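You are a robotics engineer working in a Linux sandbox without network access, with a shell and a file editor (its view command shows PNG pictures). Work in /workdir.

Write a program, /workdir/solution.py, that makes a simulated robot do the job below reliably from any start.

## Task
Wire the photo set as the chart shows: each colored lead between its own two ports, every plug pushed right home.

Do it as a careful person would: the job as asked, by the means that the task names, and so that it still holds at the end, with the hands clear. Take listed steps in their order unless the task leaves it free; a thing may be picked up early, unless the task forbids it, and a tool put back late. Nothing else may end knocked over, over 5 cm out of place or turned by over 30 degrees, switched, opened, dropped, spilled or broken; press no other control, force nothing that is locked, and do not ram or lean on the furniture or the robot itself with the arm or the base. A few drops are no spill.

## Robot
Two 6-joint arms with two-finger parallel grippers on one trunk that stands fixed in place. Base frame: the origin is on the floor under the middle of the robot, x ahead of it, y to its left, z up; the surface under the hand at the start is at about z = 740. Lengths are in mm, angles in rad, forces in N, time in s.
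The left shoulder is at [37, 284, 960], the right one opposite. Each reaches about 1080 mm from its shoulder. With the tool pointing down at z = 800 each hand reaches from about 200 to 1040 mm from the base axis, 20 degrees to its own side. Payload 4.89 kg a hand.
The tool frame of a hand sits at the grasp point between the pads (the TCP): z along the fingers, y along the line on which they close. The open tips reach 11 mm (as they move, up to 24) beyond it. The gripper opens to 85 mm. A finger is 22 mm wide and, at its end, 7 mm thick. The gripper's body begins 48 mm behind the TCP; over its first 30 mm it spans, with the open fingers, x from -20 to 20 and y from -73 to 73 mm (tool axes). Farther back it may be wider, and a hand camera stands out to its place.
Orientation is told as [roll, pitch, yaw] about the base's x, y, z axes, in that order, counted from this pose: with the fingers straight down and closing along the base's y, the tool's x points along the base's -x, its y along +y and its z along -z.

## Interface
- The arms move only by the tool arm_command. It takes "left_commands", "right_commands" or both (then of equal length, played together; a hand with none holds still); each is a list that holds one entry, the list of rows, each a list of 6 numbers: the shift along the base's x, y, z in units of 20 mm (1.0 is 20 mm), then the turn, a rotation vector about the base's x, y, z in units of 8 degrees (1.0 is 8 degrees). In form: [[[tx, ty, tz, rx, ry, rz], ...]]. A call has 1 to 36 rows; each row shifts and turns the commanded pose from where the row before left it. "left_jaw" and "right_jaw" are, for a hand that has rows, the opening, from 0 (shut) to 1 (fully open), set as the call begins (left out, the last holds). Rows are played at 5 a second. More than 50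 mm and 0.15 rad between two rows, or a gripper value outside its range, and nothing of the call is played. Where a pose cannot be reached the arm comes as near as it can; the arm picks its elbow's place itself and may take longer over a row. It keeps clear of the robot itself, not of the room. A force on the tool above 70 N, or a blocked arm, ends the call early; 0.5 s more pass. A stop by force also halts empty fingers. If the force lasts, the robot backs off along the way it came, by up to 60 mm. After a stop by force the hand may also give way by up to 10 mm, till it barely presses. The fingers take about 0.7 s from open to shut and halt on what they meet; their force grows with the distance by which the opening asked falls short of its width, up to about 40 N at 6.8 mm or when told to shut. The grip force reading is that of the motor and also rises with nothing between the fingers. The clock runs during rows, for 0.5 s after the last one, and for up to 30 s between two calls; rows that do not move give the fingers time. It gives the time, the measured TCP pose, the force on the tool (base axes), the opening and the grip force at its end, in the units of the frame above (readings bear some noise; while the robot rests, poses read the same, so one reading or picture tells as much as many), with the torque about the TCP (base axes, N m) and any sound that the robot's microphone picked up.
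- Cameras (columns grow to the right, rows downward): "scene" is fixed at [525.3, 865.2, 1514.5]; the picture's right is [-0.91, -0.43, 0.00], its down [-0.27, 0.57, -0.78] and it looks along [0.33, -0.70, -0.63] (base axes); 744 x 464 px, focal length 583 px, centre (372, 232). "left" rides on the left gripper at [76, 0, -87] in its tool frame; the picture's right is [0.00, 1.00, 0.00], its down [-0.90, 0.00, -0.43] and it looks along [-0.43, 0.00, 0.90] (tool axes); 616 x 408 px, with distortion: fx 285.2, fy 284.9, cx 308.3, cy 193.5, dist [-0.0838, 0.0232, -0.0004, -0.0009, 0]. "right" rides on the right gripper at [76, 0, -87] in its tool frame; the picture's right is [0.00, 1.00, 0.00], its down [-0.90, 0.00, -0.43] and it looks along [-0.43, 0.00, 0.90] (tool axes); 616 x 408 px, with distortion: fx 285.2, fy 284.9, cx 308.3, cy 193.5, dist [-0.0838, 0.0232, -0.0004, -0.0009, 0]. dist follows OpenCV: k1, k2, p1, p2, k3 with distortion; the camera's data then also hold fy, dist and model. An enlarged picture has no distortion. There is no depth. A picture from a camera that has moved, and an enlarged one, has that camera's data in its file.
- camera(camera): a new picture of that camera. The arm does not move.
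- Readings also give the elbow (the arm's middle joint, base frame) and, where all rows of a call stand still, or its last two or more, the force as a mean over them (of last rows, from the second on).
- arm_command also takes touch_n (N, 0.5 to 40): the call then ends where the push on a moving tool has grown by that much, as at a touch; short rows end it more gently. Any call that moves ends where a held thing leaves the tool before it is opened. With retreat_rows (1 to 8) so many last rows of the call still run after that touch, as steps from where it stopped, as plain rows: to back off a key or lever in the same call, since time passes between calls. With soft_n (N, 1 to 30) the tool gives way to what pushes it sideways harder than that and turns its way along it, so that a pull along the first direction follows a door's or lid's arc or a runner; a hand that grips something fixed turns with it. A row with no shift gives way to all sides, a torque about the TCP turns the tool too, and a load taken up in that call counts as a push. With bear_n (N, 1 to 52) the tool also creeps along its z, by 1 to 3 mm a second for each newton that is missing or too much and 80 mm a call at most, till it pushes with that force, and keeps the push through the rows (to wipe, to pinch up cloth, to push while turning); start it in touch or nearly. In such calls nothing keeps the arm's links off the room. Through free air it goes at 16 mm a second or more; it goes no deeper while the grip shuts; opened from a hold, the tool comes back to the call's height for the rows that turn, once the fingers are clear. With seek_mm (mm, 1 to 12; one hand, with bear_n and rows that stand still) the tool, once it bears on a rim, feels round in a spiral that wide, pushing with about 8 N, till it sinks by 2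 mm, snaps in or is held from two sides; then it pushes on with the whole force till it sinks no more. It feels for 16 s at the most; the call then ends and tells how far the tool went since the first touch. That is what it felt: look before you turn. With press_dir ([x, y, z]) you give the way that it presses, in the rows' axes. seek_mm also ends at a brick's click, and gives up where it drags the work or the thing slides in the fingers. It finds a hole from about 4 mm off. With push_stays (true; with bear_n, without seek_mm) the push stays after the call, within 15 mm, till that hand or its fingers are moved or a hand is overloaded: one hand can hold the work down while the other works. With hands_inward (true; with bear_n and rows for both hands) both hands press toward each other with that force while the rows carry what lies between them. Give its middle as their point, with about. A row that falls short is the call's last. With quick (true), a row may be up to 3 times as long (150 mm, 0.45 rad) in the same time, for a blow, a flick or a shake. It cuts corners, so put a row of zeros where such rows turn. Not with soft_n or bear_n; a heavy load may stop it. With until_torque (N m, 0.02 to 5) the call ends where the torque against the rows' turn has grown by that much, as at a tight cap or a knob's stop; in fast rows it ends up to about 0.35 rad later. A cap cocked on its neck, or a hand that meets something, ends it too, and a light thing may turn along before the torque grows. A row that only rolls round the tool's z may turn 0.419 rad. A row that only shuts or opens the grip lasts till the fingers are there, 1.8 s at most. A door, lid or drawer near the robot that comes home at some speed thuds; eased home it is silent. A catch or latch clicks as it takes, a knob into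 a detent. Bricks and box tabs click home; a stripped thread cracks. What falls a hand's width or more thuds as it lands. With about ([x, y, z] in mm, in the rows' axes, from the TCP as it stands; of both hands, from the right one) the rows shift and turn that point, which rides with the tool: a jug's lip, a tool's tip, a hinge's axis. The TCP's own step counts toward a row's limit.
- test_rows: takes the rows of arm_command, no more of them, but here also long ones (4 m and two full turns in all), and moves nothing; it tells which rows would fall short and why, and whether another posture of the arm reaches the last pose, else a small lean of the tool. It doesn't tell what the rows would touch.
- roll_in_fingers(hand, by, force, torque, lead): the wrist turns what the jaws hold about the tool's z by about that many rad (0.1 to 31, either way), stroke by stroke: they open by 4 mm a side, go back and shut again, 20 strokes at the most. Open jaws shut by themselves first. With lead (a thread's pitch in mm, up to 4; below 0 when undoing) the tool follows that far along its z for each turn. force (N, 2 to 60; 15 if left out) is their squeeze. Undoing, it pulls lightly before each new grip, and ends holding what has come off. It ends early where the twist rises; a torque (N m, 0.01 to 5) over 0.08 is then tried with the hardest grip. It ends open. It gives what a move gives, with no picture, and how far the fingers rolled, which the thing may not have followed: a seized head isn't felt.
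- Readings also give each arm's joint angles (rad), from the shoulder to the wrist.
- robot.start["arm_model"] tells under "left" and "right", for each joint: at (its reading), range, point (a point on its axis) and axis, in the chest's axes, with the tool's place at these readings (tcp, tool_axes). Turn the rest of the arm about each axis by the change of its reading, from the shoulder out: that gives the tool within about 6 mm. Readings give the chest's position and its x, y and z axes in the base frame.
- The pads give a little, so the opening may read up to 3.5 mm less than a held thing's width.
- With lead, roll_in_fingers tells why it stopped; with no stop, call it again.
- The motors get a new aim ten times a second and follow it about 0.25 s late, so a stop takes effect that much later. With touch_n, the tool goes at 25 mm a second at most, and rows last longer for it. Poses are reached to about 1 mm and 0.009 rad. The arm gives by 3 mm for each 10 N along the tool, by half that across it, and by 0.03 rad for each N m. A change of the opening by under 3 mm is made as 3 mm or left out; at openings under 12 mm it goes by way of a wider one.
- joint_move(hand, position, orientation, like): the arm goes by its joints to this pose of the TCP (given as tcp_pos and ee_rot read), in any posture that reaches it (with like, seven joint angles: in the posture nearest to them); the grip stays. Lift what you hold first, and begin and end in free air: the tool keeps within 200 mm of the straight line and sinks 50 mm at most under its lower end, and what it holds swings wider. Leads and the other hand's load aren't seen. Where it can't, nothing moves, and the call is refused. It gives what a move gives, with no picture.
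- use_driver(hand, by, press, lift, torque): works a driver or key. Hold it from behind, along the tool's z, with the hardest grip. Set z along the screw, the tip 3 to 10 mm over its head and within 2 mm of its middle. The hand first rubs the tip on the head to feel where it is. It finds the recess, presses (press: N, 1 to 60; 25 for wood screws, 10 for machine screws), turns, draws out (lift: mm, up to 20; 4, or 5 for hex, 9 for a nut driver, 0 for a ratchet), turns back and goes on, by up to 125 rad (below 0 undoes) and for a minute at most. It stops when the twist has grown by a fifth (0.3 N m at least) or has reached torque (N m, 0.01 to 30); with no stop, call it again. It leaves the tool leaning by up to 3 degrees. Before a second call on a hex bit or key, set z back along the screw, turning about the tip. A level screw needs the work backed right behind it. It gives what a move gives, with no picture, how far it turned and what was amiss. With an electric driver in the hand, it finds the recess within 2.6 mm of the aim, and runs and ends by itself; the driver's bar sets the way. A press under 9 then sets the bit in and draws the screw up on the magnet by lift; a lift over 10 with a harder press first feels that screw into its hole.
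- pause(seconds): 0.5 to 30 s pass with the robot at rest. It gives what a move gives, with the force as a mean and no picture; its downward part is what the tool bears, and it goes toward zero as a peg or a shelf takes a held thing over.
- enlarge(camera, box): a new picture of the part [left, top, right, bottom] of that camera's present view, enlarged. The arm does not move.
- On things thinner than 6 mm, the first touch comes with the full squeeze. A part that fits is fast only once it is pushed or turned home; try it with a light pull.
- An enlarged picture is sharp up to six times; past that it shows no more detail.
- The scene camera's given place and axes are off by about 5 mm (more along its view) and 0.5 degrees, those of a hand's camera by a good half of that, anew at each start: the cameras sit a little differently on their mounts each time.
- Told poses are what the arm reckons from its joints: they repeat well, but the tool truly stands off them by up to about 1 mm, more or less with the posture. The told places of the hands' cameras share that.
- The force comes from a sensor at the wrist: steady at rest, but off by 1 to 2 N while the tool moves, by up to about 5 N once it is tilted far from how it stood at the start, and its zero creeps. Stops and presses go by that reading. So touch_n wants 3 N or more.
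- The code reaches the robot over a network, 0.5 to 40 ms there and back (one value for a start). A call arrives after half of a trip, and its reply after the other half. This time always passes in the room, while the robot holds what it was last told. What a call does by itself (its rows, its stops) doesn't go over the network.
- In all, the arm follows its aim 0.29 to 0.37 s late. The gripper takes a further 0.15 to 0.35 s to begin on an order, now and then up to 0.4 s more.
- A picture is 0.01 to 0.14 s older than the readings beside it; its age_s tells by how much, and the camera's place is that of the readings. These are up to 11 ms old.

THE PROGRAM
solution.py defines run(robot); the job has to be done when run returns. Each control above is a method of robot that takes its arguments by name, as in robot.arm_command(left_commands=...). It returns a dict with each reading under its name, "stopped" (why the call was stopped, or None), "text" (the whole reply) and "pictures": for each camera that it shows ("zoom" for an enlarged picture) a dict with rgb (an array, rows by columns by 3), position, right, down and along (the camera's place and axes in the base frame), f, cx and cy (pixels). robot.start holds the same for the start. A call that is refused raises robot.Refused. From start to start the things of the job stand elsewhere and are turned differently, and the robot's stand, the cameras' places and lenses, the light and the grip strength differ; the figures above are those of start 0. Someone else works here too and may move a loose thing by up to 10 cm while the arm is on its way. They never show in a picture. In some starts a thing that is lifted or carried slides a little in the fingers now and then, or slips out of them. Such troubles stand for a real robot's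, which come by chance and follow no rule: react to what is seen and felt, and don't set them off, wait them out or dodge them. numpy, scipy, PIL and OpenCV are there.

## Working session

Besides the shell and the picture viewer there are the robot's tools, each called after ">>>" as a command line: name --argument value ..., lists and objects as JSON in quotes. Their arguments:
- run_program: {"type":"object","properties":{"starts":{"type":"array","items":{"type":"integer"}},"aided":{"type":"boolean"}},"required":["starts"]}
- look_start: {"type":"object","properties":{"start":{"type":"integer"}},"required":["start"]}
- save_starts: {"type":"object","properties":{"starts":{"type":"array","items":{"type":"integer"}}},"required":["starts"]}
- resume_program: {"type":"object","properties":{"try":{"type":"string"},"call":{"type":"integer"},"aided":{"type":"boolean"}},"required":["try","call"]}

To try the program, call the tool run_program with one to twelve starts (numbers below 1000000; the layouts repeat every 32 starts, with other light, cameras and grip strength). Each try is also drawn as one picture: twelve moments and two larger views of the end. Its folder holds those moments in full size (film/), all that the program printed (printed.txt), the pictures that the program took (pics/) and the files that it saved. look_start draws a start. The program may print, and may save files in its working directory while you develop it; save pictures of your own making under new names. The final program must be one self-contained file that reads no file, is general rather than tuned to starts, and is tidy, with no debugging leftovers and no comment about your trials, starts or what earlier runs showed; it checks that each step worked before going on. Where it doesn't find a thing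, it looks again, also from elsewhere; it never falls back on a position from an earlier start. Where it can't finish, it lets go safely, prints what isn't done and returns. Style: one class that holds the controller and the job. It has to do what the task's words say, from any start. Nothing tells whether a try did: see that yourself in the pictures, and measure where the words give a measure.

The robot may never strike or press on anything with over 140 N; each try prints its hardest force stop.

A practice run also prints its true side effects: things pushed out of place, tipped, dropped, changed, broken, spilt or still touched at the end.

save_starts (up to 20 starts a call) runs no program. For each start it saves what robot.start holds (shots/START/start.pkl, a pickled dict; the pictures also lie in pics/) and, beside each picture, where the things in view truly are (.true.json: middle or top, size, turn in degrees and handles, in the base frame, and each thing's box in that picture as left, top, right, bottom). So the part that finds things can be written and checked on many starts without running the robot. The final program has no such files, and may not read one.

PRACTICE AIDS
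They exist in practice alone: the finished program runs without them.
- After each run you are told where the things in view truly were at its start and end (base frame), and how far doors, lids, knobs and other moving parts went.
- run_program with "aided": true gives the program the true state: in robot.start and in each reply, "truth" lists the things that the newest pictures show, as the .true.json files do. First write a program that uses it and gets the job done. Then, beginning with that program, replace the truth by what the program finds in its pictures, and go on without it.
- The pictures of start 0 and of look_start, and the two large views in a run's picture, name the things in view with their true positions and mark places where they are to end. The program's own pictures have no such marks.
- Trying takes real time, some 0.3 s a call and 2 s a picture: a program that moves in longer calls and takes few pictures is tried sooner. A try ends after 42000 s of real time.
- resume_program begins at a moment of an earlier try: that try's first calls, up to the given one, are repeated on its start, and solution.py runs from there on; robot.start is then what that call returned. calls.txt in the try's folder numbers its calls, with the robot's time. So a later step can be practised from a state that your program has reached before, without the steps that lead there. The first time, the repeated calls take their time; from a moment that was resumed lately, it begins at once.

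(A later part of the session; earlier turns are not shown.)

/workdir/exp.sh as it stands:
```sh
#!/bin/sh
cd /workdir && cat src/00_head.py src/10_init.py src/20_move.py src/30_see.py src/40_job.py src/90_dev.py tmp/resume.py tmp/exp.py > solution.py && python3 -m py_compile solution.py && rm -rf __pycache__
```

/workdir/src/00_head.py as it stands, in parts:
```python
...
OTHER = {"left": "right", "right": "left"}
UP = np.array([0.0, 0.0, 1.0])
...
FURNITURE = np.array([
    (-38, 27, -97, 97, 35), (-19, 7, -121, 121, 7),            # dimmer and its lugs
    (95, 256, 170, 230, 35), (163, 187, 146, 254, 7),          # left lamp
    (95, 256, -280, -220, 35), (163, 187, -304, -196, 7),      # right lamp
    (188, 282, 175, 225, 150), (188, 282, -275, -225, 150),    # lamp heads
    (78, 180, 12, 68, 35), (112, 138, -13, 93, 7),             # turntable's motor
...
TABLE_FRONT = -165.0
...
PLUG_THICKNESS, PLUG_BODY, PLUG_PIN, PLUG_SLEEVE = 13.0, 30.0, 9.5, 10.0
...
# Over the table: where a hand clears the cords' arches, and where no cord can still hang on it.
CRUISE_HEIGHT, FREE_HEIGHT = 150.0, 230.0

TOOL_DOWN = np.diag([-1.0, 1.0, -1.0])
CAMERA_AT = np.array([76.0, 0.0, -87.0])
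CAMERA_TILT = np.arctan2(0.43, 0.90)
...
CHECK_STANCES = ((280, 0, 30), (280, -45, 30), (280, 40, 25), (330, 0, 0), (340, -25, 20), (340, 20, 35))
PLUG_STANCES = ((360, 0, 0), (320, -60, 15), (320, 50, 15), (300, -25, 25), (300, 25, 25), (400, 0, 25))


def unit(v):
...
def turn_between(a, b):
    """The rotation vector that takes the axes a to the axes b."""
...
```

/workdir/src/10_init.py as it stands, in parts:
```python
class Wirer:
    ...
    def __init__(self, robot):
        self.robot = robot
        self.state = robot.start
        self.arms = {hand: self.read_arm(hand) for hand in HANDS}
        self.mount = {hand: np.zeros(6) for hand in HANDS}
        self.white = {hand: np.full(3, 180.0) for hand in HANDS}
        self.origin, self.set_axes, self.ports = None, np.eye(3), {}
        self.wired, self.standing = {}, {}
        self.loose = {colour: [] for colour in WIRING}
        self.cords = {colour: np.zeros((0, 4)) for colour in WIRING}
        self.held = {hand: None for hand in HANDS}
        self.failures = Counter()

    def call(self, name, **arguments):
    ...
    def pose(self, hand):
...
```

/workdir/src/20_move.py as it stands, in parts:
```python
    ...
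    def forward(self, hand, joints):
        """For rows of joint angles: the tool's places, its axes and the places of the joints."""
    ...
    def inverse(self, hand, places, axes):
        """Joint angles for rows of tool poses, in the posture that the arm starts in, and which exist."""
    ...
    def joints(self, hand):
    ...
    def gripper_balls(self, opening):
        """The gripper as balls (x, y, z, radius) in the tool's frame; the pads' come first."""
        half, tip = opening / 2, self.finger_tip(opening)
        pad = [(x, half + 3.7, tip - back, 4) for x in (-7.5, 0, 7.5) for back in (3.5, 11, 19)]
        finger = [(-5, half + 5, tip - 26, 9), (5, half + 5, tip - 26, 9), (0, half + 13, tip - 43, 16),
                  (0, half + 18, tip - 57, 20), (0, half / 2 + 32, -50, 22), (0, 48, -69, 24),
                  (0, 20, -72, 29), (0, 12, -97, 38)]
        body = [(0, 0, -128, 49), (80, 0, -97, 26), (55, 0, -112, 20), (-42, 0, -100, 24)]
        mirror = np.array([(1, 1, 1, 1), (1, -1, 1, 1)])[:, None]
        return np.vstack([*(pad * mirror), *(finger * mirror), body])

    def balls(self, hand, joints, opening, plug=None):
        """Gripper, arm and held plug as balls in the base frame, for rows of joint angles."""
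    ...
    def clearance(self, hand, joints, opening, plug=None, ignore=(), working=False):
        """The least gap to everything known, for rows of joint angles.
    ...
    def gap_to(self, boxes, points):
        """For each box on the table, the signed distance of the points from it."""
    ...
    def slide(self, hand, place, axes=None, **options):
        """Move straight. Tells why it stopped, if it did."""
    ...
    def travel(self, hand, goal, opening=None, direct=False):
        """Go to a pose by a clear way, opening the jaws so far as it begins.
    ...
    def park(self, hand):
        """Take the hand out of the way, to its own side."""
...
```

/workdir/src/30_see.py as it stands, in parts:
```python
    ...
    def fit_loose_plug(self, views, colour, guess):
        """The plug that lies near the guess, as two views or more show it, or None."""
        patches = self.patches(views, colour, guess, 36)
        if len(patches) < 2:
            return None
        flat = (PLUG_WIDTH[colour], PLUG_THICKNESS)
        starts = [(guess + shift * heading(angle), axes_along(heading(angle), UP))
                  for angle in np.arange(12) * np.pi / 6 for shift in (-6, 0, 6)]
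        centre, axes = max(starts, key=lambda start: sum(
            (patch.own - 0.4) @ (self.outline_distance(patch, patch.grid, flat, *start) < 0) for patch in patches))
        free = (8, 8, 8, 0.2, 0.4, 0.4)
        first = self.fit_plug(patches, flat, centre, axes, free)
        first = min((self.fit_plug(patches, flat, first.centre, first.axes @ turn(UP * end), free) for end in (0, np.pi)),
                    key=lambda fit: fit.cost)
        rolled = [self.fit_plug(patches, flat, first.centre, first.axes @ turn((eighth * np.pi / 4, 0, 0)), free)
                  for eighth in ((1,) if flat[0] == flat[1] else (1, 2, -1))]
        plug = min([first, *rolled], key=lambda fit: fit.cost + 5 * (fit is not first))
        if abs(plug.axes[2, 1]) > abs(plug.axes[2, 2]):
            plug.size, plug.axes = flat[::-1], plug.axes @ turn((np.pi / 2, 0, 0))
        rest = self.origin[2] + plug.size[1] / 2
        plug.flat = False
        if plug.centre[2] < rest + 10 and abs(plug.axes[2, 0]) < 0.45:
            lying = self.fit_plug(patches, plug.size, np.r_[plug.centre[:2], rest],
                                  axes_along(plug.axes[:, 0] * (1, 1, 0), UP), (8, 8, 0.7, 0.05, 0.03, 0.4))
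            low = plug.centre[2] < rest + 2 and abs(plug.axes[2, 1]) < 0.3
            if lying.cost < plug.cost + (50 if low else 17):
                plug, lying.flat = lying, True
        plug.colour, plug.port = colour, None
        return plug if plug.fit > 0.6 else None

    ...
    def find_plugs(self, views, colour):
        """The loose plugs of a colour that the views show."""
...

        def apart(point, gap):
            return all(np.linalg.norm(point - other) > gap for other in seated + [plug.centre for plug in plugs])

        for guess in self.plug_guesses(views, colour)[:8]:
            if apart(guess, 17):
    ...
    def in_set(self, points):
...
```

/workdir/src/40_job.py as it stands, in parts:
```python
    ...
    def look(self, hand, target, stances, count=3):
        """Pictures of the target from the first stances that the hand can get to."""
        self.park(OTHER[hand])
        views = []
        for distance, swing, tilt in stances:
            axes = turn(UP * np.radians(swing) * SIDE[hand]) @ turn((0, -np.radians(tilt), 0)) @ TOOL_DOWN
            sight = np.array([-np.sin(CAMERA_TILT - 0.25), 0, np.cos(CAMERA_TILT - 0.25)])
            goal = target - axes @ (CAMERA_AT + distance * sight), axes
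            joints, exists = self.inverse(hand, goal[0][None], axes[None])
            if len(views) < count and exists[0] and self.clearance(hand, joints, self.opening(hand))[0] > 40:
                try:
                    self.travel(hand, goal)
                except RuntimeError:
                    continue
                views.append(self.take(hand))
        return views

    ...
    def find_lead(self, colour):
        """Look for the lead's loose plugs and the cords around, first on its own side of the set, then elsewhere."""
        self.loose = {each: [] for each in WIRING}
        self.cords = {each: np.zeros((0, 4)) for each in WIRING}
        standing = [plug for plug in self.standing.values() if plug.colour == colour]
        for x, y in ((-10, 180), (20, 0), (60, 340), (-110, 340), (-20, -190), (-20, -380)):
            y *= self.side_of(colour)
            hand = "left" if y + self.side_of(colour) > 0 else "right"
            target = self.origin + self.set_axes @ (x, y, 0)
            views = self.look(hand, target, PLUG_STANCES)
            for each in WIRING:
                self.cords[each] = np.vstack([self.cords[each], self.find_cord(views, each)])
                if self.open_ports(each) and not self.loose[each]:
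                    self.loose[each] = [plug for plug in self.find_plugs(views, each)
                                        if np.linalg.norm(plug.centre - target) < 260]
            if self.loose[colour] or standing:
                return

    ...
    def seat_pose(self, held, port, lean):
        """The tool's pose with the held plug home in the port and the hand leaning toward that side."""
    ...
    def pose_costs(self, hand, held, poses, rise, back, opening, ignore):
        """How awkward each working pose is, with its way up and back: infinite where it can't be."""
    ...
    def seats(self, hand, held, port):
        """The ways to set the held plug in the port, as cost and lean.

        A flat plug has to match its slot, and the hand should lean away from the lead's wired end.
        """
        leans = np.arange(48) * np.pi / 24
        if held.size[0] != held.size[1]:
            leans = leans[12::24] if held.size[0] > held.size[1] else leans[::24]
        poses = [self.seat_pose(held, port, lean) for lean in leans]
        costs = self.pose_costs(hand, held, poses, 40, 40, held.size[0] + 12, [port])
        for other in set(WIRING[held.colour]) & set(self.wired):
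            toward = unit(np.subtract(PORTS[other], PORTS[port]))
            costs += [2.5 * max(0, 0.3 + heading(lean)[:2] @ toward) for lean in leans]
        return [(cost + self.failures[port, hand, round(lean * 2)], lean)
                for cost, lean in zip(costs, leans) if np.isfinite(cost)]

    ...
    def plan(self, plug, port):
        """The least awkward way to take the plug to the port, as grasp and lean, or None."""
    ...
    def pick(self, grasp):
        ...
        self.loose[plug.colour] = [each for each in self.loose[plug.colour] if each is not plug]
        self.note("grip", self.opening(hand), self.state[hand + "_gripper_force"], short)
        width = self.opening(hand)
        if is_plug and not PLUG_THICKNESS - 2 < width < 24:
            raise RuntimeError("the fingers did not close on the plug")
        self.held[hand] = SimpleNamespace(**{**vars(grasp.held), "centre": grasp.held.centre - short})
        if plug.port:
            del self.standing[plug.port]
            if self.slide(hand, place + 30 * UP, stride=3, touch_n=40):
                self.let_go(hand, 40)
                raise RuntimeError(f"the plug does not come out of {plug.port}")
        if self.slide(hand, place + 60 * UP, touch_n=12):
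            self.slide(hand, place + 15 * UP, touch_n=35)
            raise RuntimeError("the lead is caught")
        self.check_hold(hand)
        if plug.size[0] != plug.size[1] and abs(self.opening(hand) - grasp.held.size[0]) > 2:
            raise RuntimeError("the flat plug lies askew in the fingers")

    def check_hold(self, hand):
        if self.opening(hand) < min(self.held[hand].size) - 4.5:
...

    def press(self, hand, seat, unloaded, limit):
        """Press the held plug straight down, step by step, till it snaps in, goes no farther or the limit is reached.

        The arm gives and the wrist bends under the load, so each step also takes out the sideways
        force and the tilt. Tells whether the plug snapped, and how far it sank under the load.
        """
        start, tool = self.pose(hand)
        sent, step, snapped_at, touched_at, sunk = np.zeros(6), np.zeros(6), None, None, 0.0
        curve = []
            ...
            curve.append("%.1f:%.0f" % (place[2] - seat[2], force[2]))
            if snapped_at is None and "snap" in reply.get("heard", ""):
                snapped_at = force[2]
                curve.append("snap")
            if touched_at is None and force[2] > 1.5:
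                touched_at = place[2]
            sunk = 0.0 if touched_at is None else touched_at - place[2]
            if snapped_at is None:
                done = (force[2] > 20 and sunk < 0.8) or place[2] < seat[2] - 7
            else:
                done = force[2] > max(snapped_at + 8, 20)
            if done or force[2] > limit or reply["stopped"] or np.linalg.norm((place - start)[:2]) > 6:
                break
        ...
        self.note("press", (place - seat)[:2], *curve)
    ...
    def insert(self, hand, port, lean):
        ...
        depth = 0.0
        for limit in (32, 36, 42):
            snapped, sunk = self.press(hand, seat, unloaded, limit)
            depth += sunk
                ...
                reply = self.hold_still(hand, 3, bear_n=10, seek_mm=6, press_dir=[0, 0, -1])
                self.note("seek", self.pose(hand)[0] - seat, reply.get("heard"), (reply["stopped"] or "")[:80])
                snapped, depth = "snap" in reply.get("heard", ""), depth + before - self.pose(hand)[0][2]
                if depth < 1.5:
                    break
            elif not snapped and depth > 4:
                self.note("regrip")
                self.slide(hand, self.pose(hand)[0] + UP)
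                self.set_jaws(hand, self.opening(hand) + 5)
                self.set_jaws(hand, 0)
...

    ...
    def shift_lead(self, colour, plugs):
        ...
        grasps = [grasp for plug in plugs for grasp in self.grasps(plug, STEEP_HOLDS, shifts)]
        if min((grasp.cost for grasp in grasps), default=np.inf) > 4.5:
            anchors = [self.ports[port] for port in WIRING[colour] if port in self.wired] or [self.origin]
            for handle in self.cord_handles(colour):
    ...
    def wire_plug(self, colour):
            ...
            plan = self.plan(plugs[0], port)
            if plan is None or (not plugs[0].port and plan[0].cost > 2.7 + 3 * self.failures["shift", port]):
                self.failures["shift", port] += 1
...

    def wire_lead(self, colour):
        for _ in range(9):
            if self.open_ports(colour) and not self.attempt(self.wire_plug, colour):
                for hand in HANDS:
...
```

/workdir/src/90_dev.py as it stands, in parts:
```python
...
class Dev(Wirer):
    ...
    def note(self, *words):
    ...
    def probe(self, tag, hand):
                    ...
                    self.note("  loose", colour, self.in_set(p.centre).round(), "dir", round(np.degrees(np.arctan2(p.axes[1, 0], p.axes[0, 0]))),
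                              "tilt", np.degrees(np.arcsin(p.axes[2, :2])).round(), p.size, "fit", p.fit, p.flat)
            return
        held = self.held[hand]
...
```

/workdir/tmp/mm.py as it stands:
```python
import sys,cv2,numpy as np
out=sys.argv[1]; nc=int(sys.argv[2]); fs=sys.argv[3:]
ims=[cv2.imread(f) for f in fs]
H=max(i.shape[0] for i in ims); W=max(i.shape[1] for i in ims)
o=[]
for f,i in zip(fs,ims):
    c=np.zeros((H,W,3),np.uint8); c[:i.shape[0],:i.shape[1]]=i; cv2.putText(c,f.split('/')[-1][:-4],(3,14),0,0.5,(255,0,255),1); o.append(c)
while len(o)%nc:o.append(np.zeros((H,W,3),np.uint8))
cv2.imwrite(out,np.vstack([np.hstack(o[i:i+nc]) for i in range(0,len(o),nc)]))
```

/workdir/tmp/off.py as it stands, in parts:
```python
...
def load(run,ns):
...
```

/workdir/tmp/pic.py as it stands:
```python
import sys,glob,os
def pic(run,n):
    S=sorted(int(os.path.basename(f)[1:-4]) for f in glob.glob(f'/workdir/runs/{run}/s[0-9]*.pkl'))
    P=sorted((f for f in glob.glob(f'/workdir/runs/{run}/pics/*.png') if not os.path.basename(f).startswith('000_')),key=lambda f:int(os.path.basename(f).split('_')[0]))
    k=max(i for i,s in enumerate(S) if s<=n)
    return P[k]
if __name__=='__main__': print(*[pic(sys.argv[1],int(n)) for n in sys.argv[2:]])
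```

```bash
cd /workdir && grep -vE "check |close |^\S+ \S+ grip" runs/018_start6/log.txt | cut -c1-150 | sed 's/stopped in row.*asked.*/TOUCH/'
```

```text
[14 t24] origin [788.26  29.78 740.05]
[21 t38]   loose yellow [ 33. 211.   7.] dir -104 tilt [-1.  0.] (13.0, 13.0) fit 0.94 True
[21 t38]   loose yellow [-19. 225.   7.] dir -104 tilt [-1. -2.] (13.0, 13.0) fit 0.94 True
[21 t38] plan left lamp ('yellow', 'left', 45, 1) open 31.0 lean 247.5 cost 1.05 0.99
[29 t72]   truth hover off(plug axes) [-0.29  0.02  0.27] tilt 0 yaw 157.0
[39 t85] press [-0.85  0.38] 9.0:1 7.3:5 6.1:10 5.0:14 3.9:20 -0.7:18 snap -0.7:25 -0.7:30
[49 t107]   loose yellow [-23. 226.   7.] dir -149 tilt [-1.  2.] (13.0, 13.0) fit 0.95 True
[49 t107] plan dimmer LAMP A ('yellow', 'left', 45, 1) open 31.0 lean 210.0 cost 0.51 0.49
[57 t140]   truth hover off(plug axes) [ 1.19 -0.22  0.5 ] tilt 0 yaw 30.0
[65 t151] press [-0.31 -0.2 ] 8.5:2 6.2:5 5.0:9 0.3:9 snap 0.2:16 0.1:23
[75 t171]   loose green [-89. 130.   6.] dir -108 tilt [-0.  2.] (13.0, 13.0) fit 0.96 True
[75 t171]   loose green [-140.  148.    6.] dir -109 tilt [ 0. -2.] (13.0, 13.0) fit 0.79 True
[75 t171] plan turntable ('green', 'left', 38, 1) open 31.0 lean 232.5 cost 0.14 0.0
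[83 t205]   truth hover off(plug axes) [-0.06  0.22  0.17] tilt 0 yaw 142.0
[92 t216] press [-0.39  0.01] 8.9:0 6.7:4 4.4:6 1.8:10 -0.5:12 snap -0.5:19 -0.5:26
[102 t238]   loose green [-140.  148.    6.] dir -168 tilt [0. 1.] (13.0, 13.0) fit 0.79 True
[102 t238] plan dimmer MOTOR ('green', 'left', 38, 1) open 31.0 lean 195.0 cost 0.03 0.0
[110 t271]   truth hover off(plug axes) [ 1.44 -0.57  0.3 ] tilt 0 yaw 15.0
[119 t283] press [-0.42  0.11] 9.4:2 7.9:7 6.2:11 5.3:16 0.9:14 snap 0.6:21 0.5:29
[130 t308]   loose red [ -64. -194.    7.] dir 96 tilt [-0. -1.] (18.0, 13.0) fit 0.95 True
[130 t308]   loose red [ -11. -189.    7.] dir 95 tilt [ 0. -2.] (18.0, 13.0) fit 0.95 True
[130 t308] plan battery ('red', 'right', 38, 1) open 36.0 lean 270.0 cost 4.16 1.64
[138 t340]   truth hover off(plug axes) [12.92  1.9  -6.45] tilt 6 yaw 179.0
[140 t342]   call 5 None TOUCH
[140 t342] TROUBLE wire_plug red something lies over battery
[141 t342]   truth lost off(plug axes) [13.31  2.41 -6.15] tilt 6 yaw 179.0
[141 t342] lay down [  34.76 -168.66   25.74] 2.42
[145 t360]   call 5 None TOUCH
[168 t407]   loose red [  52. -138.    9.] dir 77 tilt [-1.  1.] (13.0, 18.0) fit 0.95 True
[168 t407]   loose red [ -40. -173.    9.] dir 150 tilt [-0. -1.] (13.0, 18.0) fit 0.91 True
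[168 t407] plan battery ('red', 'right', 45, 1) open 31.0 lean 180.0 cost 2.4 1.5
[176 t439]   truth hover off(plug axes) [-0.27  0.49  4.17] tilt 20 yaw 179.0
[187 t454] press [-2.44 -0.05] 8.6:-0 5.3:2 5.2:7 4.9:12 5.2:19 3.9:24 3.3:26 3.1:31 2.9:34
[192 t460] press [-2.94 -0.25] 2.8:5 2.8:11 2.7:18 2.6:22
[197 t467] press [-3.04 -0.15] 2.6:5 2.5:11 2.4:16 2.5:23
[199 t469]   truth failed off(plug axes) [-1.39  0.61  4.08] tilt 25 yaw 179.0
[199 t469] TROUBLE wire_plug red the plug did not go into battery
[200 t469]   truth lost off(plug axes) [-1.39  0.61  4.08] tilt 25 yaw 179.0
[201 t471] lay down [  -8.59 -251.01   27.74] 2.47
[227 t534]   loose red [ -46. -177.    6.] dir 143 tilt [ 0. -1.] (18.0, 13.0) fit 0.96 True
[227 t534]   loose red [ -23. -240.   10.] dir 50 tilt [ -2. -17.] (18.0, 13.0) fit 0.66 False
[227 t534] plan battery ('red', 'right', 38, 1) open 36.0 lean 270.0 cost 4.28 1.0
[233 t555] TROUBLE wire_plug red the flat plug lies askew in the fingers
[234 t555]   truth lost off(plug axes) [ 1.1  -0.68 -0.68] tilt 90 yaw 141.0
[234 t555] lay down [ -21.79 -251.86   26.05] -0.13
[260 t615]   loose red [ -46. -177.    6.] dir 143 tilt [ 0. -2.] (18.0, 13.0) fit 0.95 True
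[260 t615]   loose red [ -17. -240.    7.] dir 57 tilt [-1. -5.] (18.0, 13.0) fit 0.71 True
[260 t615] plan battery ('red', 'right', 38, 1) open 36.0 lean 270.0 cost 6.34 2.0
[266 t639] TROUBLE wire_plug red the flat plug lies askew in the fingers
[267 t639]   truth lost off(plug axes) [ 1.29 -0.27  2.68] tilt 90 yaw 147.0
[267 t639] lay down [ -21.76 -251.82   25.59] -0.23
[293 t699]   loose red [ -46. -177.    6.] dir 142 tilt [ 0. -1.] (18.0, 13.0) fit 0.95 True
[293 t699]   loose red [ -16. -241.    9.] dir 54 tilt [ -2. -18.] (18.0, 13.0) fit 0.69 False
[293 t699] plan battery ('red', 'right', 38, 1) open 36.0 lean 270.0 cost 8.31 3.0
[293 t699] shift ('red', 'right', 78, 1) (18.0, 13.0) [ -15.67 -240.79    9.45] 36.0 0.07
[299 t722] lay down [ -16.8  -243.15   28.58] -0.29
[302 t732]   call 5 None TOUCH
[311 t756]   loose red [ -46. -177.    6.] dir 142 tilt [ 0. -1.] (18.0, 13.0) fit 0.96 True
[311 t756]   loose red [ -16. -239.    9.] dir 54 tilt [ -2. -16.] (18.0, 13.0) fit 0.71 False
[311 t756] plan battery ('red', 'right', 38, 1) open 36.0 lean 270.0 cost 8.31 3.0
[319 t792]   truth hover off(plug axes) [ 0.85 -0.27 -2.47] tilt 2 yaw 1.0
[330 t806] press [-0.11 -1.95] 9.1:2 8.3:7 6.5:11 5.4:16 5.3:23 0.6:22 snap 0.1:27 -0.7:29 -2.8:31
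[340 t829]   loose red [ -39. -173.    6.] dir 138 tilt [ 0. -2.] (18.0, 13.0) fit 0.96 True
[340 t829] plan dimmer POWER ('red', 'right', 52, 1) open 36.0 lean 270.0 cost 3.84 0.7
[348 t860]   truth hover off(plug axes) [ 1.78 -0.12 -0.06] tilt 1 yaw -180.0
[356 t871] press [-0.48  0.02] 8.9:2 7.3:9 5.4:12 1.0:12 snap 0.8:19 0.7:26
[366 t894]   loose blue [ -16. -128.    7.] dir 179 tilt [-0. -0.] (13.0, 13.0) fit 0.96 True
[366 t894]   loose blue [ 78. -50.   6.] dir 82 tilt [-0. -3.] (13.0, 13.0) fit 0.94 True
[366 t894] plan right lamp ('blue', 'right', 72, -1) open 31.0 lean 270.0 cost 7.87 6.68
[366 t894] shift ('blue', 'right', 78, 1) (13.0, 13.0) [ 78.36 -50.09   6.4 ] 31.0 2.51
[372 t916] lay down [  43.09 -163.33   27.64] 0.8
[375 t931]   call 5 None TOUCH
[384 t954]   loose blue [ -16. -128.    7.] dir 180 tilt [-0.  0.] (13.0, 13.0) fit 0.96 True
[384 t954]   loose blue [  72. -131.   15.] dir -104 tilt [ -5. -22.] (13.0, 13.0) fit 0.77 False
[384 t954] shift ('blue', 'right', 90, -1) (4.0, 4.0) [  69.23 -185.15    2.  ] 22.0 4.37
[389 t976] lay down [  45.67 -200.56   27.65] 4.2
[401 t1008]   loose blue [ -51. -118.    7.] dir 174 tilt [-0. -1.] (13.0, 13.0) fit 0.95 True
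[401 t1008]   loose blue [  27. -156.   13.] dir -92 tilt [-5. 13.] (13.0, 13.0) fit 0.91 False
[401 t1008] plan right lamp ('blue', 'right', 52, 1) open 31.0 lean 270.0 cost 0.74 0.7
[409 t1040]   truth hover off(plug axes) [ 1.67 -0.18 -6.9 ] tilt 7 yaw -176.0
[415 t1048] press [-0.03 -1.74] 10.4:5 10.3:12 10.2:19 10.1:26
[417 t1050]   truth rim off(plug axes) [ 1.03 -0.11 -7.07] tilt 4 yaw -177.0
[418 t1067] seek [0.37 4.46 7.17] None 
[420 t1070] press [0.47 4.26] 7.2:16 7.1:24
[423 t1074] press [0.37 4.16] 6.8:16 6.8:24
[425 t1076]   truth failed off(plug axes) [-0.78 -0.5  -5.45] tilt 12 yaw -177.0
[425 t1076] TROUBLE wire_plug blue the plug did not go into right lamp
[426 t1076]   truth lost off(plug axes) [-0.78 -0.5  -5.45] tilt 12 yaw -177.0
[427 t1078] lay down [  36.24 -287.41   28.04] 2.39
[431 t1095]   call 5 None TOUCH
[454 t1144]   loose blue [ -35. -113.    7.] dir 130 tilt [ 1. -0.] (13.0, 13.0) fit 0.95 True
[454 t1144]   loose blue [  45. -292.    7.] dir 116 tilt [-0. -1.] (13.0, 13.0) fit 0.89 True
[454 t1144] plan right lamp ('blue', 'right', 38, 1) open 31.0 lean 112.5 cost 0.03 0.0
[462 t1177]   truth hover off(plug axes) [ 0.89  0.1  -0.59] tilt 1 yaw 23.0
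[471 t1189] press [0.32 0.87] 9.5:1 7.3:5 5.8:8 2.0:9 0.5:13 snap 0.2:19 0.2:26
[481 t1211]   loose blue [ -33. -114.    7.] dir 133 tilt [1. 0.] (13.0, 13.0) fit 0.97 True
[481 t1211] shift ('blue', 'right', 65, 1) (13.0, 13.0) [ -33.19 -113.86    6.78] 31.0 4.33
[485 t1222]   call 5 None TOUCH
[485 t1222] touch [ 0.41 -0.27 20.24]
[485 t1222] TROUBLE wire_plug blue something is in the fingers' way
[507 t1267]   loose blue [ -34. -114.    7.] dir 134 tilt [ 1. -0.] (13.0, 13.0) fit 0.97 True
[507 t1267] shift ('blue', 'right', 65, -1) (13.0, 13.0) [ -33.56 -113.94    6.86] 31.0 4.32
[511 t1281]   call 5 None TOUCH
[511 t1281] touch [ 0.52 -0.13 20.16]
[511 t1281] TROUBLE wire_plug blue something is in the fingers' way
[533 t1326]   loose blue [ -33. -114.    7.] dir 133 tilt [1. 0.] (13.0, 13.0) fit 0.95 True
[533 t1326] shift ('blue', 'right', 90, 1) (4.0, 4.0) [   5.4  -158.48    2.  ] 22.0 3.72
[538 t1347] lay down [ -14.58 -200.71   25.65] 0.83
[550 t1381]   loose blue [ -62. -166.    6.] dir 153 tilt [ 0. -2.] (13.0, 13.0) fit 0.93 True
[550 t1381] plan dimmer LAMP B ('blue', 'right', 45, 1) open 31.0 lean 172.5 cost 0.44 0.3
[558 t1409]   truth hover off(plug axes) [ 1.73  0.42 -0.09] tilt 1 yaw 173.0
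[568 t1422] press [ 0.38 -0.09] 9.4:4 8.1:8 6.7:14 5.9:18 4.9:24 1.1:22 snap 0.9:29 0.8:34
[587 t1464] end cpu 90.24
```

```bash
cd /workdir && cat > tmp/tr.py <<'E'
import sys,pickle,numpy as np
from off import *
def tr(run,n,name):
    rec=pickle.load(open(f'/workdir/runs/{run}/s{n:03d}.pkl','rb'))
    for t in rec[0].get('truth',[]):
        if t['name']==name: print(run,n,((np.array(t['centre'])-rec[3])@rec[4]).round(1),t['tilt'],t['yaw'],t.get('size'))
if __name__=='__main__':
    for n in sys.argv[3:]: tr(sys.argv[1],int(n),sys.argv[2]+' plug')
E
cd tmp; python3 tr.py 018_start6 blue 401 403; python3 tr.py 018_start6 red 130 132 168 170 227 229 311; python3 tr.py 018_start22 yellow 38 40 89 91; grep -E "^\[(403|132|170|229|40[4-6]) " ../runs/018_start6/log.txt | cut -c1-150;  python3 mm.py v.png 3 $(python3 pic.py 018_start6 403 409 132 138 170 176)
```

```text
018_start6 401 [ -56.8 -118.     5.9] 90 -96.0 [13.0, 13.0, 40.0]
018_start6 401 [  28.3 -161.7    5.9] 90 175.0 [13.0, 13.0, 40.0]
018_start6 403 [ -56.8 -118.     5.9] 90 -96.0 [13.0, 13.0, 40.0]
018_start6 403 [  28.3 -161.7    5.9] 90 175.0 [13.0, 13.0, 40.0]
018_start6 130 [ -64.6 -189.     5.9] 90 6.0 [18.0, 13.0, 39.0]
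018_start6 130 [ -11.6 -183.8    5.9] 90 6.0 [18.0, 13.0, 39.0]
018_start6 132 [ -64.6 -189.     5.9] 90 6.0 [18.0, 13.0, 39.0]
018_start6 132 [ -11.6 -183.8    5.9] 90 6.0 [18.0, 13.0, 39.0]
018_start6 168 [ -44.6 -169.9    8.9] 90 -94.0 [18.0, 13.0, 39.0]
018_start6 168 [  52.2 -134.6   11.9] 69 67.0 [18.0, 13.0, 39.0]
018_start6 170 [ -44.6 -169.9    8.9] 90 -94.0 [18.0, 13.0, 39.0]
018_start6 170 [  52.2 -134.6   11.9] 69 67.0 [18.0, 13.0, 39.0]
018_start6 227 [ -50.6 -174.     5.9] 90 -127.0 [18.0, 13.0, 39.0]
018_start6 227 [ -19.4 -235.9    8.9] 90 141.0 [18.0, 13.0, 39.0]
018_start6 229 [ -50.6 -174.     5.9] 90 -127.0 [18.0, 13.0, 39.0]
018_start6 229 [ -19.4 -235.9    8.9] 90 141.0 [18.0, 13.0, 39.0]
018_start6 311 [ -50.6 -174.     5.9] 90 -128.0 [18.0, 13.0, 39.0]
018_start6 311 [ -12.4 -233.8    8.9] 90 145.0 [18.0, 13.0, 39.0]
018_start22 38 [-113.7   64.4    6. ] 90 163.0 [13.0, 13.0, 40.0]
018_start22 38 [ 19.8 185.9  10. ] 67 158.0 [13.0, 13.0, 40.0]
018_start22 40 [-113.7   64.4    6. ] 90 163.0 [13.0, 13.0, 40.0]
018_start22 40 [ 19.8 185.9  10. ] 67 158.0 [13.0, 13.0, 40.0]
018_start22 89 [-104.5  103.4    6. ] 90 -47.0 [13.0, 13.0, 40.0]
018_start22 89 [ 45.  229.8  11. ] 61 169.0 [13.0, 13.0, 40.0]
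018_start22 91 [-104.5  103.4    6. ] 90 -47.0 [13.0, 13.0, 40.0]
018_start22 91 [ 45.  229.8  11. ] 61 169.0 [13.0, 13.0, 40.0]
[132 t319] close [ 777.03 -160.    746.56] [ 0.02 -1.23 -0.11] [-0.01  0.04  0.02] fit 0.97 True
[170 t420] close [ 838.23 -108.42  749.06] [-1.42  0.07 -0.46] [ 0.01 -0.02 -0.19] fit 0.98 True
[229 t546] close [ 763.94 -210.03  749.75] [0.04 0.05 0.05] [0.   0.01 0.01] fit 0.85 False
[403 t1020] close [ 814.66 -125.57  753.94] [0.25 0.5  0.94] [ 0.02 -0.08 -0.09] fit 0.91 False
[406 t1026] grip 13.3 39.0 [-0.11 -0.    0.1 ]
```

View /workdir/tmp/v.png

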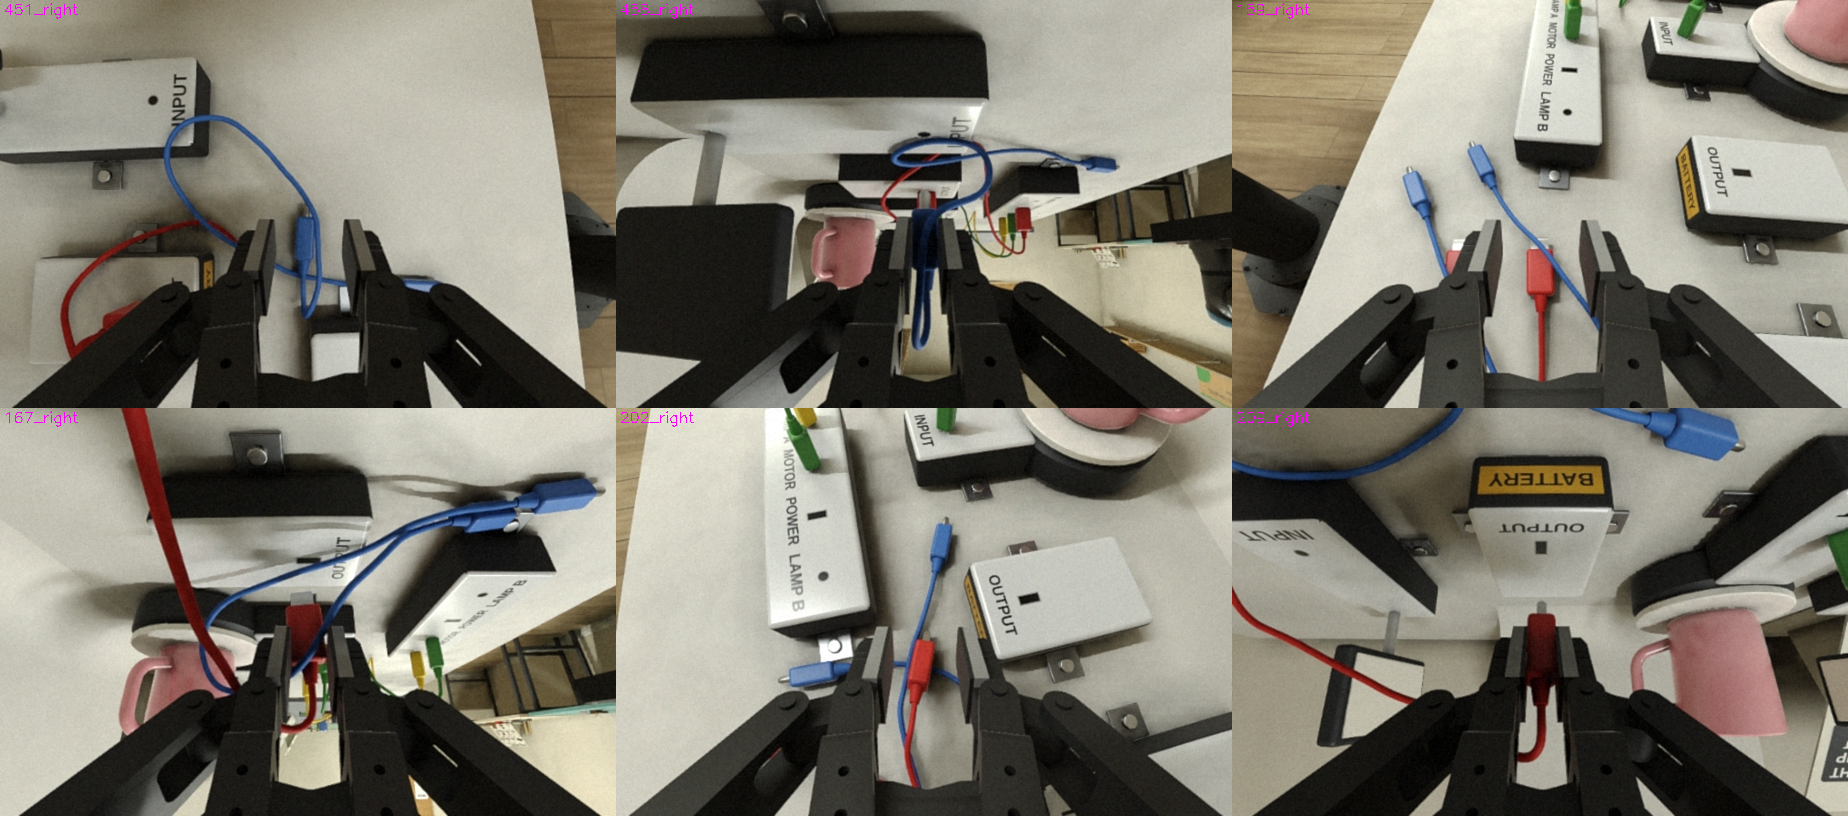

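```bash
cd /workdir/tmp && python3 - <<'E'
from off import *
j,v=load('018_start22',[61])
q=j.joints('left')[None]; print(q, j.pose('left')[0])
p,a,pts=j.forward('left',q)
print(j.in_set(pts[0]).round())
c,r=j.balls('left',q,13)
boxes=[(TABLE_FRONT, 1000, -1000, 1000, 0), *FURNITURE]
g=j.gap_to(boxes,c)[:,0]-r
for i in range(len(r)-11,len(r)): print(j.in_set(c[0,i]).round(),r[i],g[:,i].argmin(),g[:,i].min().round())
print(j.origin)
E
python3 mm.py v.png 2 $(python3 pic.py 018_start22 54 61)
```

```text
[[0.18 1.17 1.35 3.61 2.16 0.24]] [890.3 265.3 803.3]
[[-726.  344.  220.]
 [-752.  208.  220.]
 [-343.  263.  385.]
 [-118.  220.   66.]
 [-142.   95.   66.]
 [ -97.   87.  155.]
 [ -14.  128.  117.]]
[-343.  263.  385.] 85.0 0 339.0
[-298.  255.  321.] 85.0 0 262.0
[-253.  246.  257.] 85.0 0 187.0
[-208.  237.  194.] 85.0 0 113.0
[-163.  229.  130.] 85.0 0 45.0
[-122.  201.   66.] 85.0 0 -19.0
[-132.  152.   66.] 85.0 0 -19.0
[-147.   96.   57.] 58.0 0 -1.0
[-120.   91.  111.] 58.0 0 53.0
[-105.   83.  159.] 58.0 1 83.0
[-47. 111. 132.] 58.0 1 41.0
[787.91  79.   740.01]
```

```bash
cd /workdir/tmp && python3 - <<'E'
from off import *
for n in (46,54,61):
    j,v=load('018_start22',[n])
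    q=j.joints('left')[None]; print(n,q, j.pose('left')[0], j.pose('left')[1][:,2], j.forward('left',q)[2][0,3].round())
held=j.held['left']
seat=j.seat_pose(held,'left lamp',np.radians(202.5))
q,e=j.inverse('left',seat[0][None],seat[1][None]); print(q,e,seat[0],seat[1][:,2],j.forward('left',q)[2][0,3].round(), j.clearance('left',q,25,ignore=['left lamp'],working=True))
E
```

```text
46 [[0.15 1.02 1.44 3.43 2.03 0.29]] [893.  270.5 839. ] [ 0.8   0.33 -0.5 ] [663. 323. 879.]
54 [[0.15 1.08 1.42 3.46 2.03 0.3 ]] [892.2 269.2 804.3] [ 0.79  0.33 -0.51] [663. 323. 846.]
61 [[0.18 1.17 1.35 3.61 2.16 0.24]] [890.3 265.3 803.3] [ 0.83  0.41 -0.38] [669. 299. 806.]
[[0.15 1.1  1.41 3.49 2.03 0.29]] [ True] [893.53 270.97 799.2 ] [ 0.8   0.33 -0.5 ] [663. 324. 837.] [12.3]
```

```bash
cd /workdir && for s in 1 25; do echo == $s; grep -E -B4 -A1 "TROUBLE|regrip|seek" runs/018_start$s/log.txt | grep -vE "check |^\S+ \S+ grip|^--" | cut -c1-140 | sed 's/stopped in row.*asked.*/TOUCH/'; done; echo == 19; grep -E "shift|lay|plan|loose" runs/018_start19/log.txt | cut -c1-120
```

```text
== 1
[232 t559] close [ 803.02 -183.32  746.41] [-0.04  0.08 -0.01] [-0.05  0.1   0.01] fit 0.97 True
[238 t580]   truth hover off(plug axes) [ 3.2  -0.49  1.08] tilt 9 yaw 82.0
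[248 t592] press [ 2.11 -0.98] 11.0:5 8.2:7 8.0:14 7.6:20 7.1:26 6.3:28 5.7:30 5.7:35
[249 t594] regrip
[255 t602] press [ 2.11 -0.88] 7.1:7 6.9:13 7.0:20
[256 t603] regrip
[262 t613] press [ 1.91 -0.68] 8.1:7 8.1:14 7.4:20
[263 t615] regrip
[267 t619]   truth failed off(plug axes) [ 5.59 -0.61  2.17] tilt 2 yaw 82.0
[267 t619] TROUBLE wire_plug blue the plug did not go into dimmer LAMP B
[268 t619]   truth lost off(plug axes) [ 5.59 -0.61  2.17] tilt 2 yaw 82.0
== 25
[57 t141]   truth hover off(plug axes) [ 2.09 -1.13 -6.85] tilt 2 yaw 61.0
[63 t150] press [-0.55 -1.42] 10.2:4 10.0:11 10.0:18 9.4:22
[65 t152]   truth rim off(plug axes) [ 0.48 -1.65 -6.99] tilt 2 yaw 60.0
[66 t169] seek [-0.95  4.28  2.76] None 
[72 t177] press [-3.15  1.18] 1.6:14 -3.1:12 -4.0:17 -4.1:24 -4.1:33 -4.2:38
[73 t178] regrip
[78 t186] press [-2.75  1.28] -4.4:12 -4.4:20
[79 t188] regrip
[83 t193]   truth failed off(plug axes) [  1.38 -21.96 -24.32] tilt 93 yaw 28.0
[83 t193] TROUBLE wire_plug yellow the plug did not go into dimmer LAMP A
[84 t193]   truth lost off(plug axes) [  1.38 -21.96 -24.32] tilt 93 yaw 28.0
[85 t196] TROUBLE check_hold left the plug slipped out of the fingers
== 19
[21 t38]   loose yellow [  1. 179.   7.] dir -84 tilt [-0. -1.] (13.0, 13.0) fit 0.97 True
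[21 t38]   loose yellow [ 55. 185.   7.] dir -84 tilt [-0. -1.] (13.0, 13.0) fit 0.96 True
[21 t38] plan left lamp ('yellow', 'left', 45, 1) open 24.0 lean 247.5 cost 3.56 3.36
[21 t38] shift ('yellow', 'left', 78, 1) (13.0, 13.0) [ 54.95 184.52   6.97] 31.0 2.04
[27 t63] lay down [ 44.3  243.99  32.68] 0.01
[39 t97]   loose yellow [  2. 181.   7.] dir -91 tilt [-1. -1.] (13.0, 13.0) fit 0.97 True
[39 t97]   loose yellow [ 48. 234.   7.] dir -99 tilt [-1. -2.] (13.0, 13.0) fit 0.93 True
[39 t97] plan left lamp ('yellow', 'left', 38, 1) open 31.0 lean 255.0 cost 0.09 0.0
[67 t166]   loose yellow [ -5. 182.   7.] dir -125 tilt [-1. -3.] (13.0, 13.0) fit 0.95 True
[67 t166] plan dimmer LAMP A ('yellow', 'left', 38, 1) open 31.0 lean 232.5 cost 0.03 0.0
[95 t233]   loose green [-81. 248.   7.] dir -88 tilt [-1. -2.] (13.0, 13.0) fit 0.95 True
[95 t233]   loose green [-27. 249.   7.] dir -88 tilt [-0.  1.] (13.0, 13.0) fit 0.95 True
[95 t233] plan turntable ('green', 'left', 38, 1) open 31.0 lean 232.5 cost 0.28 0.0
[122 t305]   loose green [-84. 240.   7.] dir 166 tilt [-0.  0.] (13.0, 13.0) fit 0.96 True
[122 t305] plan dimmer MOTOR ('green', 'left', 45, 1) open 31.0 lean 172.5 cost 0.75 0.7
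[150 t377]   loose red [ -27. -180.    6.] dir 101 tilt [-0. -2.] (18.0, 13.0) fit 0.98 True
[150 t377]   loose red [  26. -174.    6.] dir 99 tilt [-0. -3.] (18.0, 13.0) fit 0.97 True
[150 t377] plan battery ('red', 'right', 38, 1) open 36.0 lean 270.0 cost 3.25 0.73
[177 t447]   loose red [ -25. -179.    6.] dir 128 tilt [ 0. -3.] (18.0, 13.0) fit 0.97 True
[177 t447] plan dimmer POWER ('red', 'right', 38, 1) open 36.0 lean 270.0 cost 4.64 1.42
[203 t511]   loose blue [  25. -119.    7.] dir 128 tilt [ 0. -3.] (13.0, 13.0) fit 0.95 True
[203 t511]   loose blue [ 127. -171.    7.] dir 68 tilt [ 1. -0.] (13.0, 13.0) fit 0.94 True
[203 t511] plan right lamp ('blue', 'right', 60, 1) open 31.0 lean 142.5 cost 4.54 4.02
[203 t511] shift ('blue', 'right', 65, -1) (13.0, 13.0) [ 127.12 -170.71    6.7 ] 24.0 3.42
[209 t534] lay down [  41.27 -246.44   32.87] 3.52
[221 t568]   loose blue [  66. -277.    7.] dir 22 tilt [-1. 40.] (13.0, 13.0) fit 0.95 False
[221 t568]   loose blue [  60. -109.    6.] dir 82 tilt [-0. -4.] (13.0, 13.0) fit 0.94 True
[221 t568] plan right lamp ('blue', 'right', 38, 1) open 31.0 lean 112.5 cost 0.92 0.29
[249 t636]   loose blue [  81. -105.    6.] dir 107 tilt [-0. -3.] (13.0, 13.0) fit 0.96 True
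[249 t636] shift ('blue', 'right', 90, -1) (4.0, 4.0) [  11.41 -184.35    2.  ] 22.0 5.68
[254 t656] lay down [ -14.2  -199.33   25.87] 0.2
[266 t688]   loose blue [  95. -285.    3.] dir -103 tilt [ 9. 37.] (13.0, 13.0) fit 0.87 False
[266 t688] shift ('blue', 'right', 120, 1) (13.0, 13.0) [  94.67 -284.53    2.64] 31.0 2.8
[273 t714] lay down [  41.18 -381.53   32.59] 1.2
[285 t749]   loose blue [  47. -333.    6.] dir -100 tilt [-1.  4.] (13.0, 13.0) fit 0.92 True
[285 t749] plan dimmer LAMP B ('blue', 'right', 52, 1) open 31.0 lean 195.0 cost 1.15 0.7
```

```bash
cd /workdir && cp -r src tmp/src_v2 && python3 - <<'E'
import re
def sub(f,a,b):
    s=open(f).read(); assert s.count(a)==1,(f,a,s.count(a)); open(f,'w').write(s.replace(a,b))
H,M,S,J='src/00_head.py','src/20_move.py','src/30_see.py','src/40_job.py'
sub(H,'''(300, 25, 25), (400, 0, 25))
''','''(300, 25, 25), (400, 0, 25))
CLOSE_STANCES = ((260, -75, 30), (260, 0, 33), (260, 75, 30), (280, -40, 30), (280, 40, 30), (260, 0, 10))
''')
sub(M,'''        finger = [(-5, half + 5, tip - 26, 9),''','''        pad += [(x, half + 8.5, tip - 14, 6) for x in (-3, 3)]
        finger = [(-5, half + 5, tip - 26, 9),''')
sub(S,'''        def apart(point, gap):
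            return all(np.linalg.norm(point - other) > gap for other in seated + [plug.centre for plug in plugs])
''','''        def apart(point, gap):
            return (all(np.linalg.norm(point - other) > 25 for other in seated)
                    and all(np.linalg.norm(point - plug.centre) > gap for plug in plugs))
''')
sub(S,'''            low = plug.centre[2] < rest + 2 and abs(plug.axes[2, 1]) < 0.3
''','''            low = plug.centre[2] < rest + 2 and abs(plug.axes[2, 1]) < 0.3
            lying.free = plug.free = np.r_[plug.centre[2] - rest, np.degrees(plug.axes[2, :2]), lying.cost - plug.cost, len(patches)]
''')
sub(J,'''            views = self.look(hand, target, PLUG_STANCES)
''','''            views = self.look(hand, target, PLUG_STANCES)
            for plug in sorted(self.find_plugs(views, colour), key=lambda plug: -plug.centre[0])[:1]:
                views += self.look(hand, plug.centre, CLOSE_STANCES)
''')
sub(J,'''        costs = self.pose_costs(hand, held, poses, 40, 40, held.size[0] + 12, [port])
''','''        costs = self.pose_costs(hand, held, poses, 40, 40, held.size[0] + 12, [port])
        joints = self.inverse(hand, *(np.array(part) for part in zip(*poses)))[0]
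        costs[self.forward(hand, joints)[2][:, 3, 2] < self.origin[2] + WRIST_ROOM] = np.inf
''')
sub(H,'''CRUISE_HEIGHT, FREE_HEIGHT = 150.0, 230.0
''','''CRUISE_HEIGHT, FREE_HEIGHT = 150.0, 230.0
# The wrist stays so high over the table at a port, since it sinks when the hand gives way.
WRIST_ROOM = 130.0
''')
sub(J,'''            if self.slide(hand, place + 30 * UP, stride=3, touch_n=40):
''','''            if all(self.slide(hand, place + 30 * UP, stride=3, touch_n=pull) for pull in (35, 15)):
''')
sub(J,'''    def press(self, hand, seat, unloaded, limit):''','''    def press(self, hand, seat, unloaded, limit, entered):''')
sub(J,'''(force[2] > 20 and sunk < 0.8) or''','''(force[2] > 20 and sunk < 0.8 and not entered) or''')
sub(J,'''self.press(hand, seat, unloaded, limit)''','''self.press(hand, seat, unloaded, limit, depth > 4)''')
sub(J,'''                self.note("seek", self.pose(hand)[0] - seat,''','''                self.note("seek", self.pose(hand)[0] - seat, np.degrees(turn_between(tool, self.pose(hand)[1])),''')
sub(J,'''                if depth < 1.5:
                    break
''','''                if depth < 1.5:
                    break
                place, axes = self.pose(hand)
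                pin = held.centre + (PLUG_BODY / 2 + PLUG_PIN) * held.axes[:, 0]
                self.slide(hand, place + (axes - tool) @ pin + UP, tool)
''')
sub(J,'''        if min((grasp.cost for grasp in grasps), default=np.inf) > 4.5:
''','''        for grasp in grasps:
            grasp.cost += 3 * max(self.misses - 1, 0) + 5 * (grasp.plug.fit < 0.8 and self.misses > 0)
        if min((grasp.cost for grasp in grasps), default=np.inf) > 4.5:
''')
sub(J,'''(not plugs[0].port and plan[0].cost > 2.7 + 3 * self.failures["shift", port]):''','''(not plugs[0].port and (self.misses or plan[0].cost > 2.7 + 3 * self.failures["shift", port])):''')
sub(J,'''        self.park(OTHER[hand])
        self.travel(hand, (place + 60 * away, tool), grasp.opening)
''','''        self.misses += 1
        self.park(OTHER[hand])
        self.travel(hand, (place + 60 * away, tool), grasp.opening)
''')
sub(J,'''            raise RuntimeError("the flat plug lies askew in the fingers")
''','''            raise RuntimeError("the flat plug lies askew in the fingers")
        self.misses = 0
''')
sub(J,'''    def wire_lead(self, colour):
''','''    def wire_lead(self, colour):
        self.misses = 0
''')
sub('src/10_init.py','''        self.failures = Counter()
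''','''        self.failures, self.misses = Counter(), 0
''')
sub('src/90_dev.py','''p.size, "fit", p.fit, p.flat)
''','''p.size, "fit", p.fit, p.flat, getattr(p, "free", ""))
                    for t in self.state.get("truth", []):
                        d = t["centre"] - p.centre - 4.75 * p.axes[:, 0]
                        if t["name"] == colour + " plug" and np.linalg.norm(d) < 15:
                            self.note("  truth err", -d, "tilt", 90 - t["tilt"])
''')
E
cat tmp/tplan.py
```

```text
import pickle,time,types,json,sys
src=''.join(open('../src/'+f).read() for f in('00_head.py','10_init.py','20_move.py','30_see.py','40_job.py'))
exec(src); np.set_printoptions(precision=2,suppress=True,linewidth=170)
HOLDS=((38, 1, 0.0), (45, 1, 0.3), (52, 1, 0.7),(60,1,1.2),(68,1,1.8), (52, -1, 2.6), (60, -1, 2.8), (66, -1, 3.2), (72, -1, 3.8))
class W(Wirer):
    def note(s,*a): s.last='%s%d%+d o%d l%d c%.1f'%(a[2][1][0],a[2][2],a[2][3],a[4],a[6],a[8])
    def park(s,h):
        q,_=s.inverse(h,np.array([[520.0, 430.0 * SIDE[h], 1020.0]]),TOOL_DOWN[None]); s.state[h+'_joint angles']=np.insert(q[0],2,0)
def setup(n):
    r=types.SimpleNamespace(start=pickle.load(open(f'../shots/{n}/start.pkl','rb')))
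    w=W(r)
    T={tuple(t['centre']):t for c in ('scene','left','right') for t in json.load(open(f'../shots/{n}/pics/000_{c}.true.json'))['things'] if 'plug' in t['name']}
    oy=float(open('oy.txt').read().split()[n]); w.origin=np.array([838 if n==2 else 788,oy,740.]); w.ports={k:w.origin+(x,y,34.5) for k,(x,y) in PORTS.items()}
    for t in T.values():
        c=t['name'].split()[0]; d=heading(np.radians(t['yaw']+90))
        w.loose[c].append(SimpleNamespace(colour=c,size=(PLUG_WIDTH[c],13.),centre=np.r_[(t['centre']-4.75*d)[:2],746.5],axes=axes_along(d,UP),flat=True,port=None))
    return w
if __name__=='__main__':
  for n in range(32):
    w=setup(n); out=[]
    for c in WIRING:
        P=sorted(w.loose[c],key=lambda p:-p.centre[0]); w.last='none'
        if P: w.plan(P[:1],WIRING[c][0]); q=w.in_set(P[0].centre); out.append('%s%d(%4d,%4d) %-20s'%(c[0],len(P),q[0],q[1],w.last))
        w.loose[c]=[]
    print('%2d'%n,*out)
```

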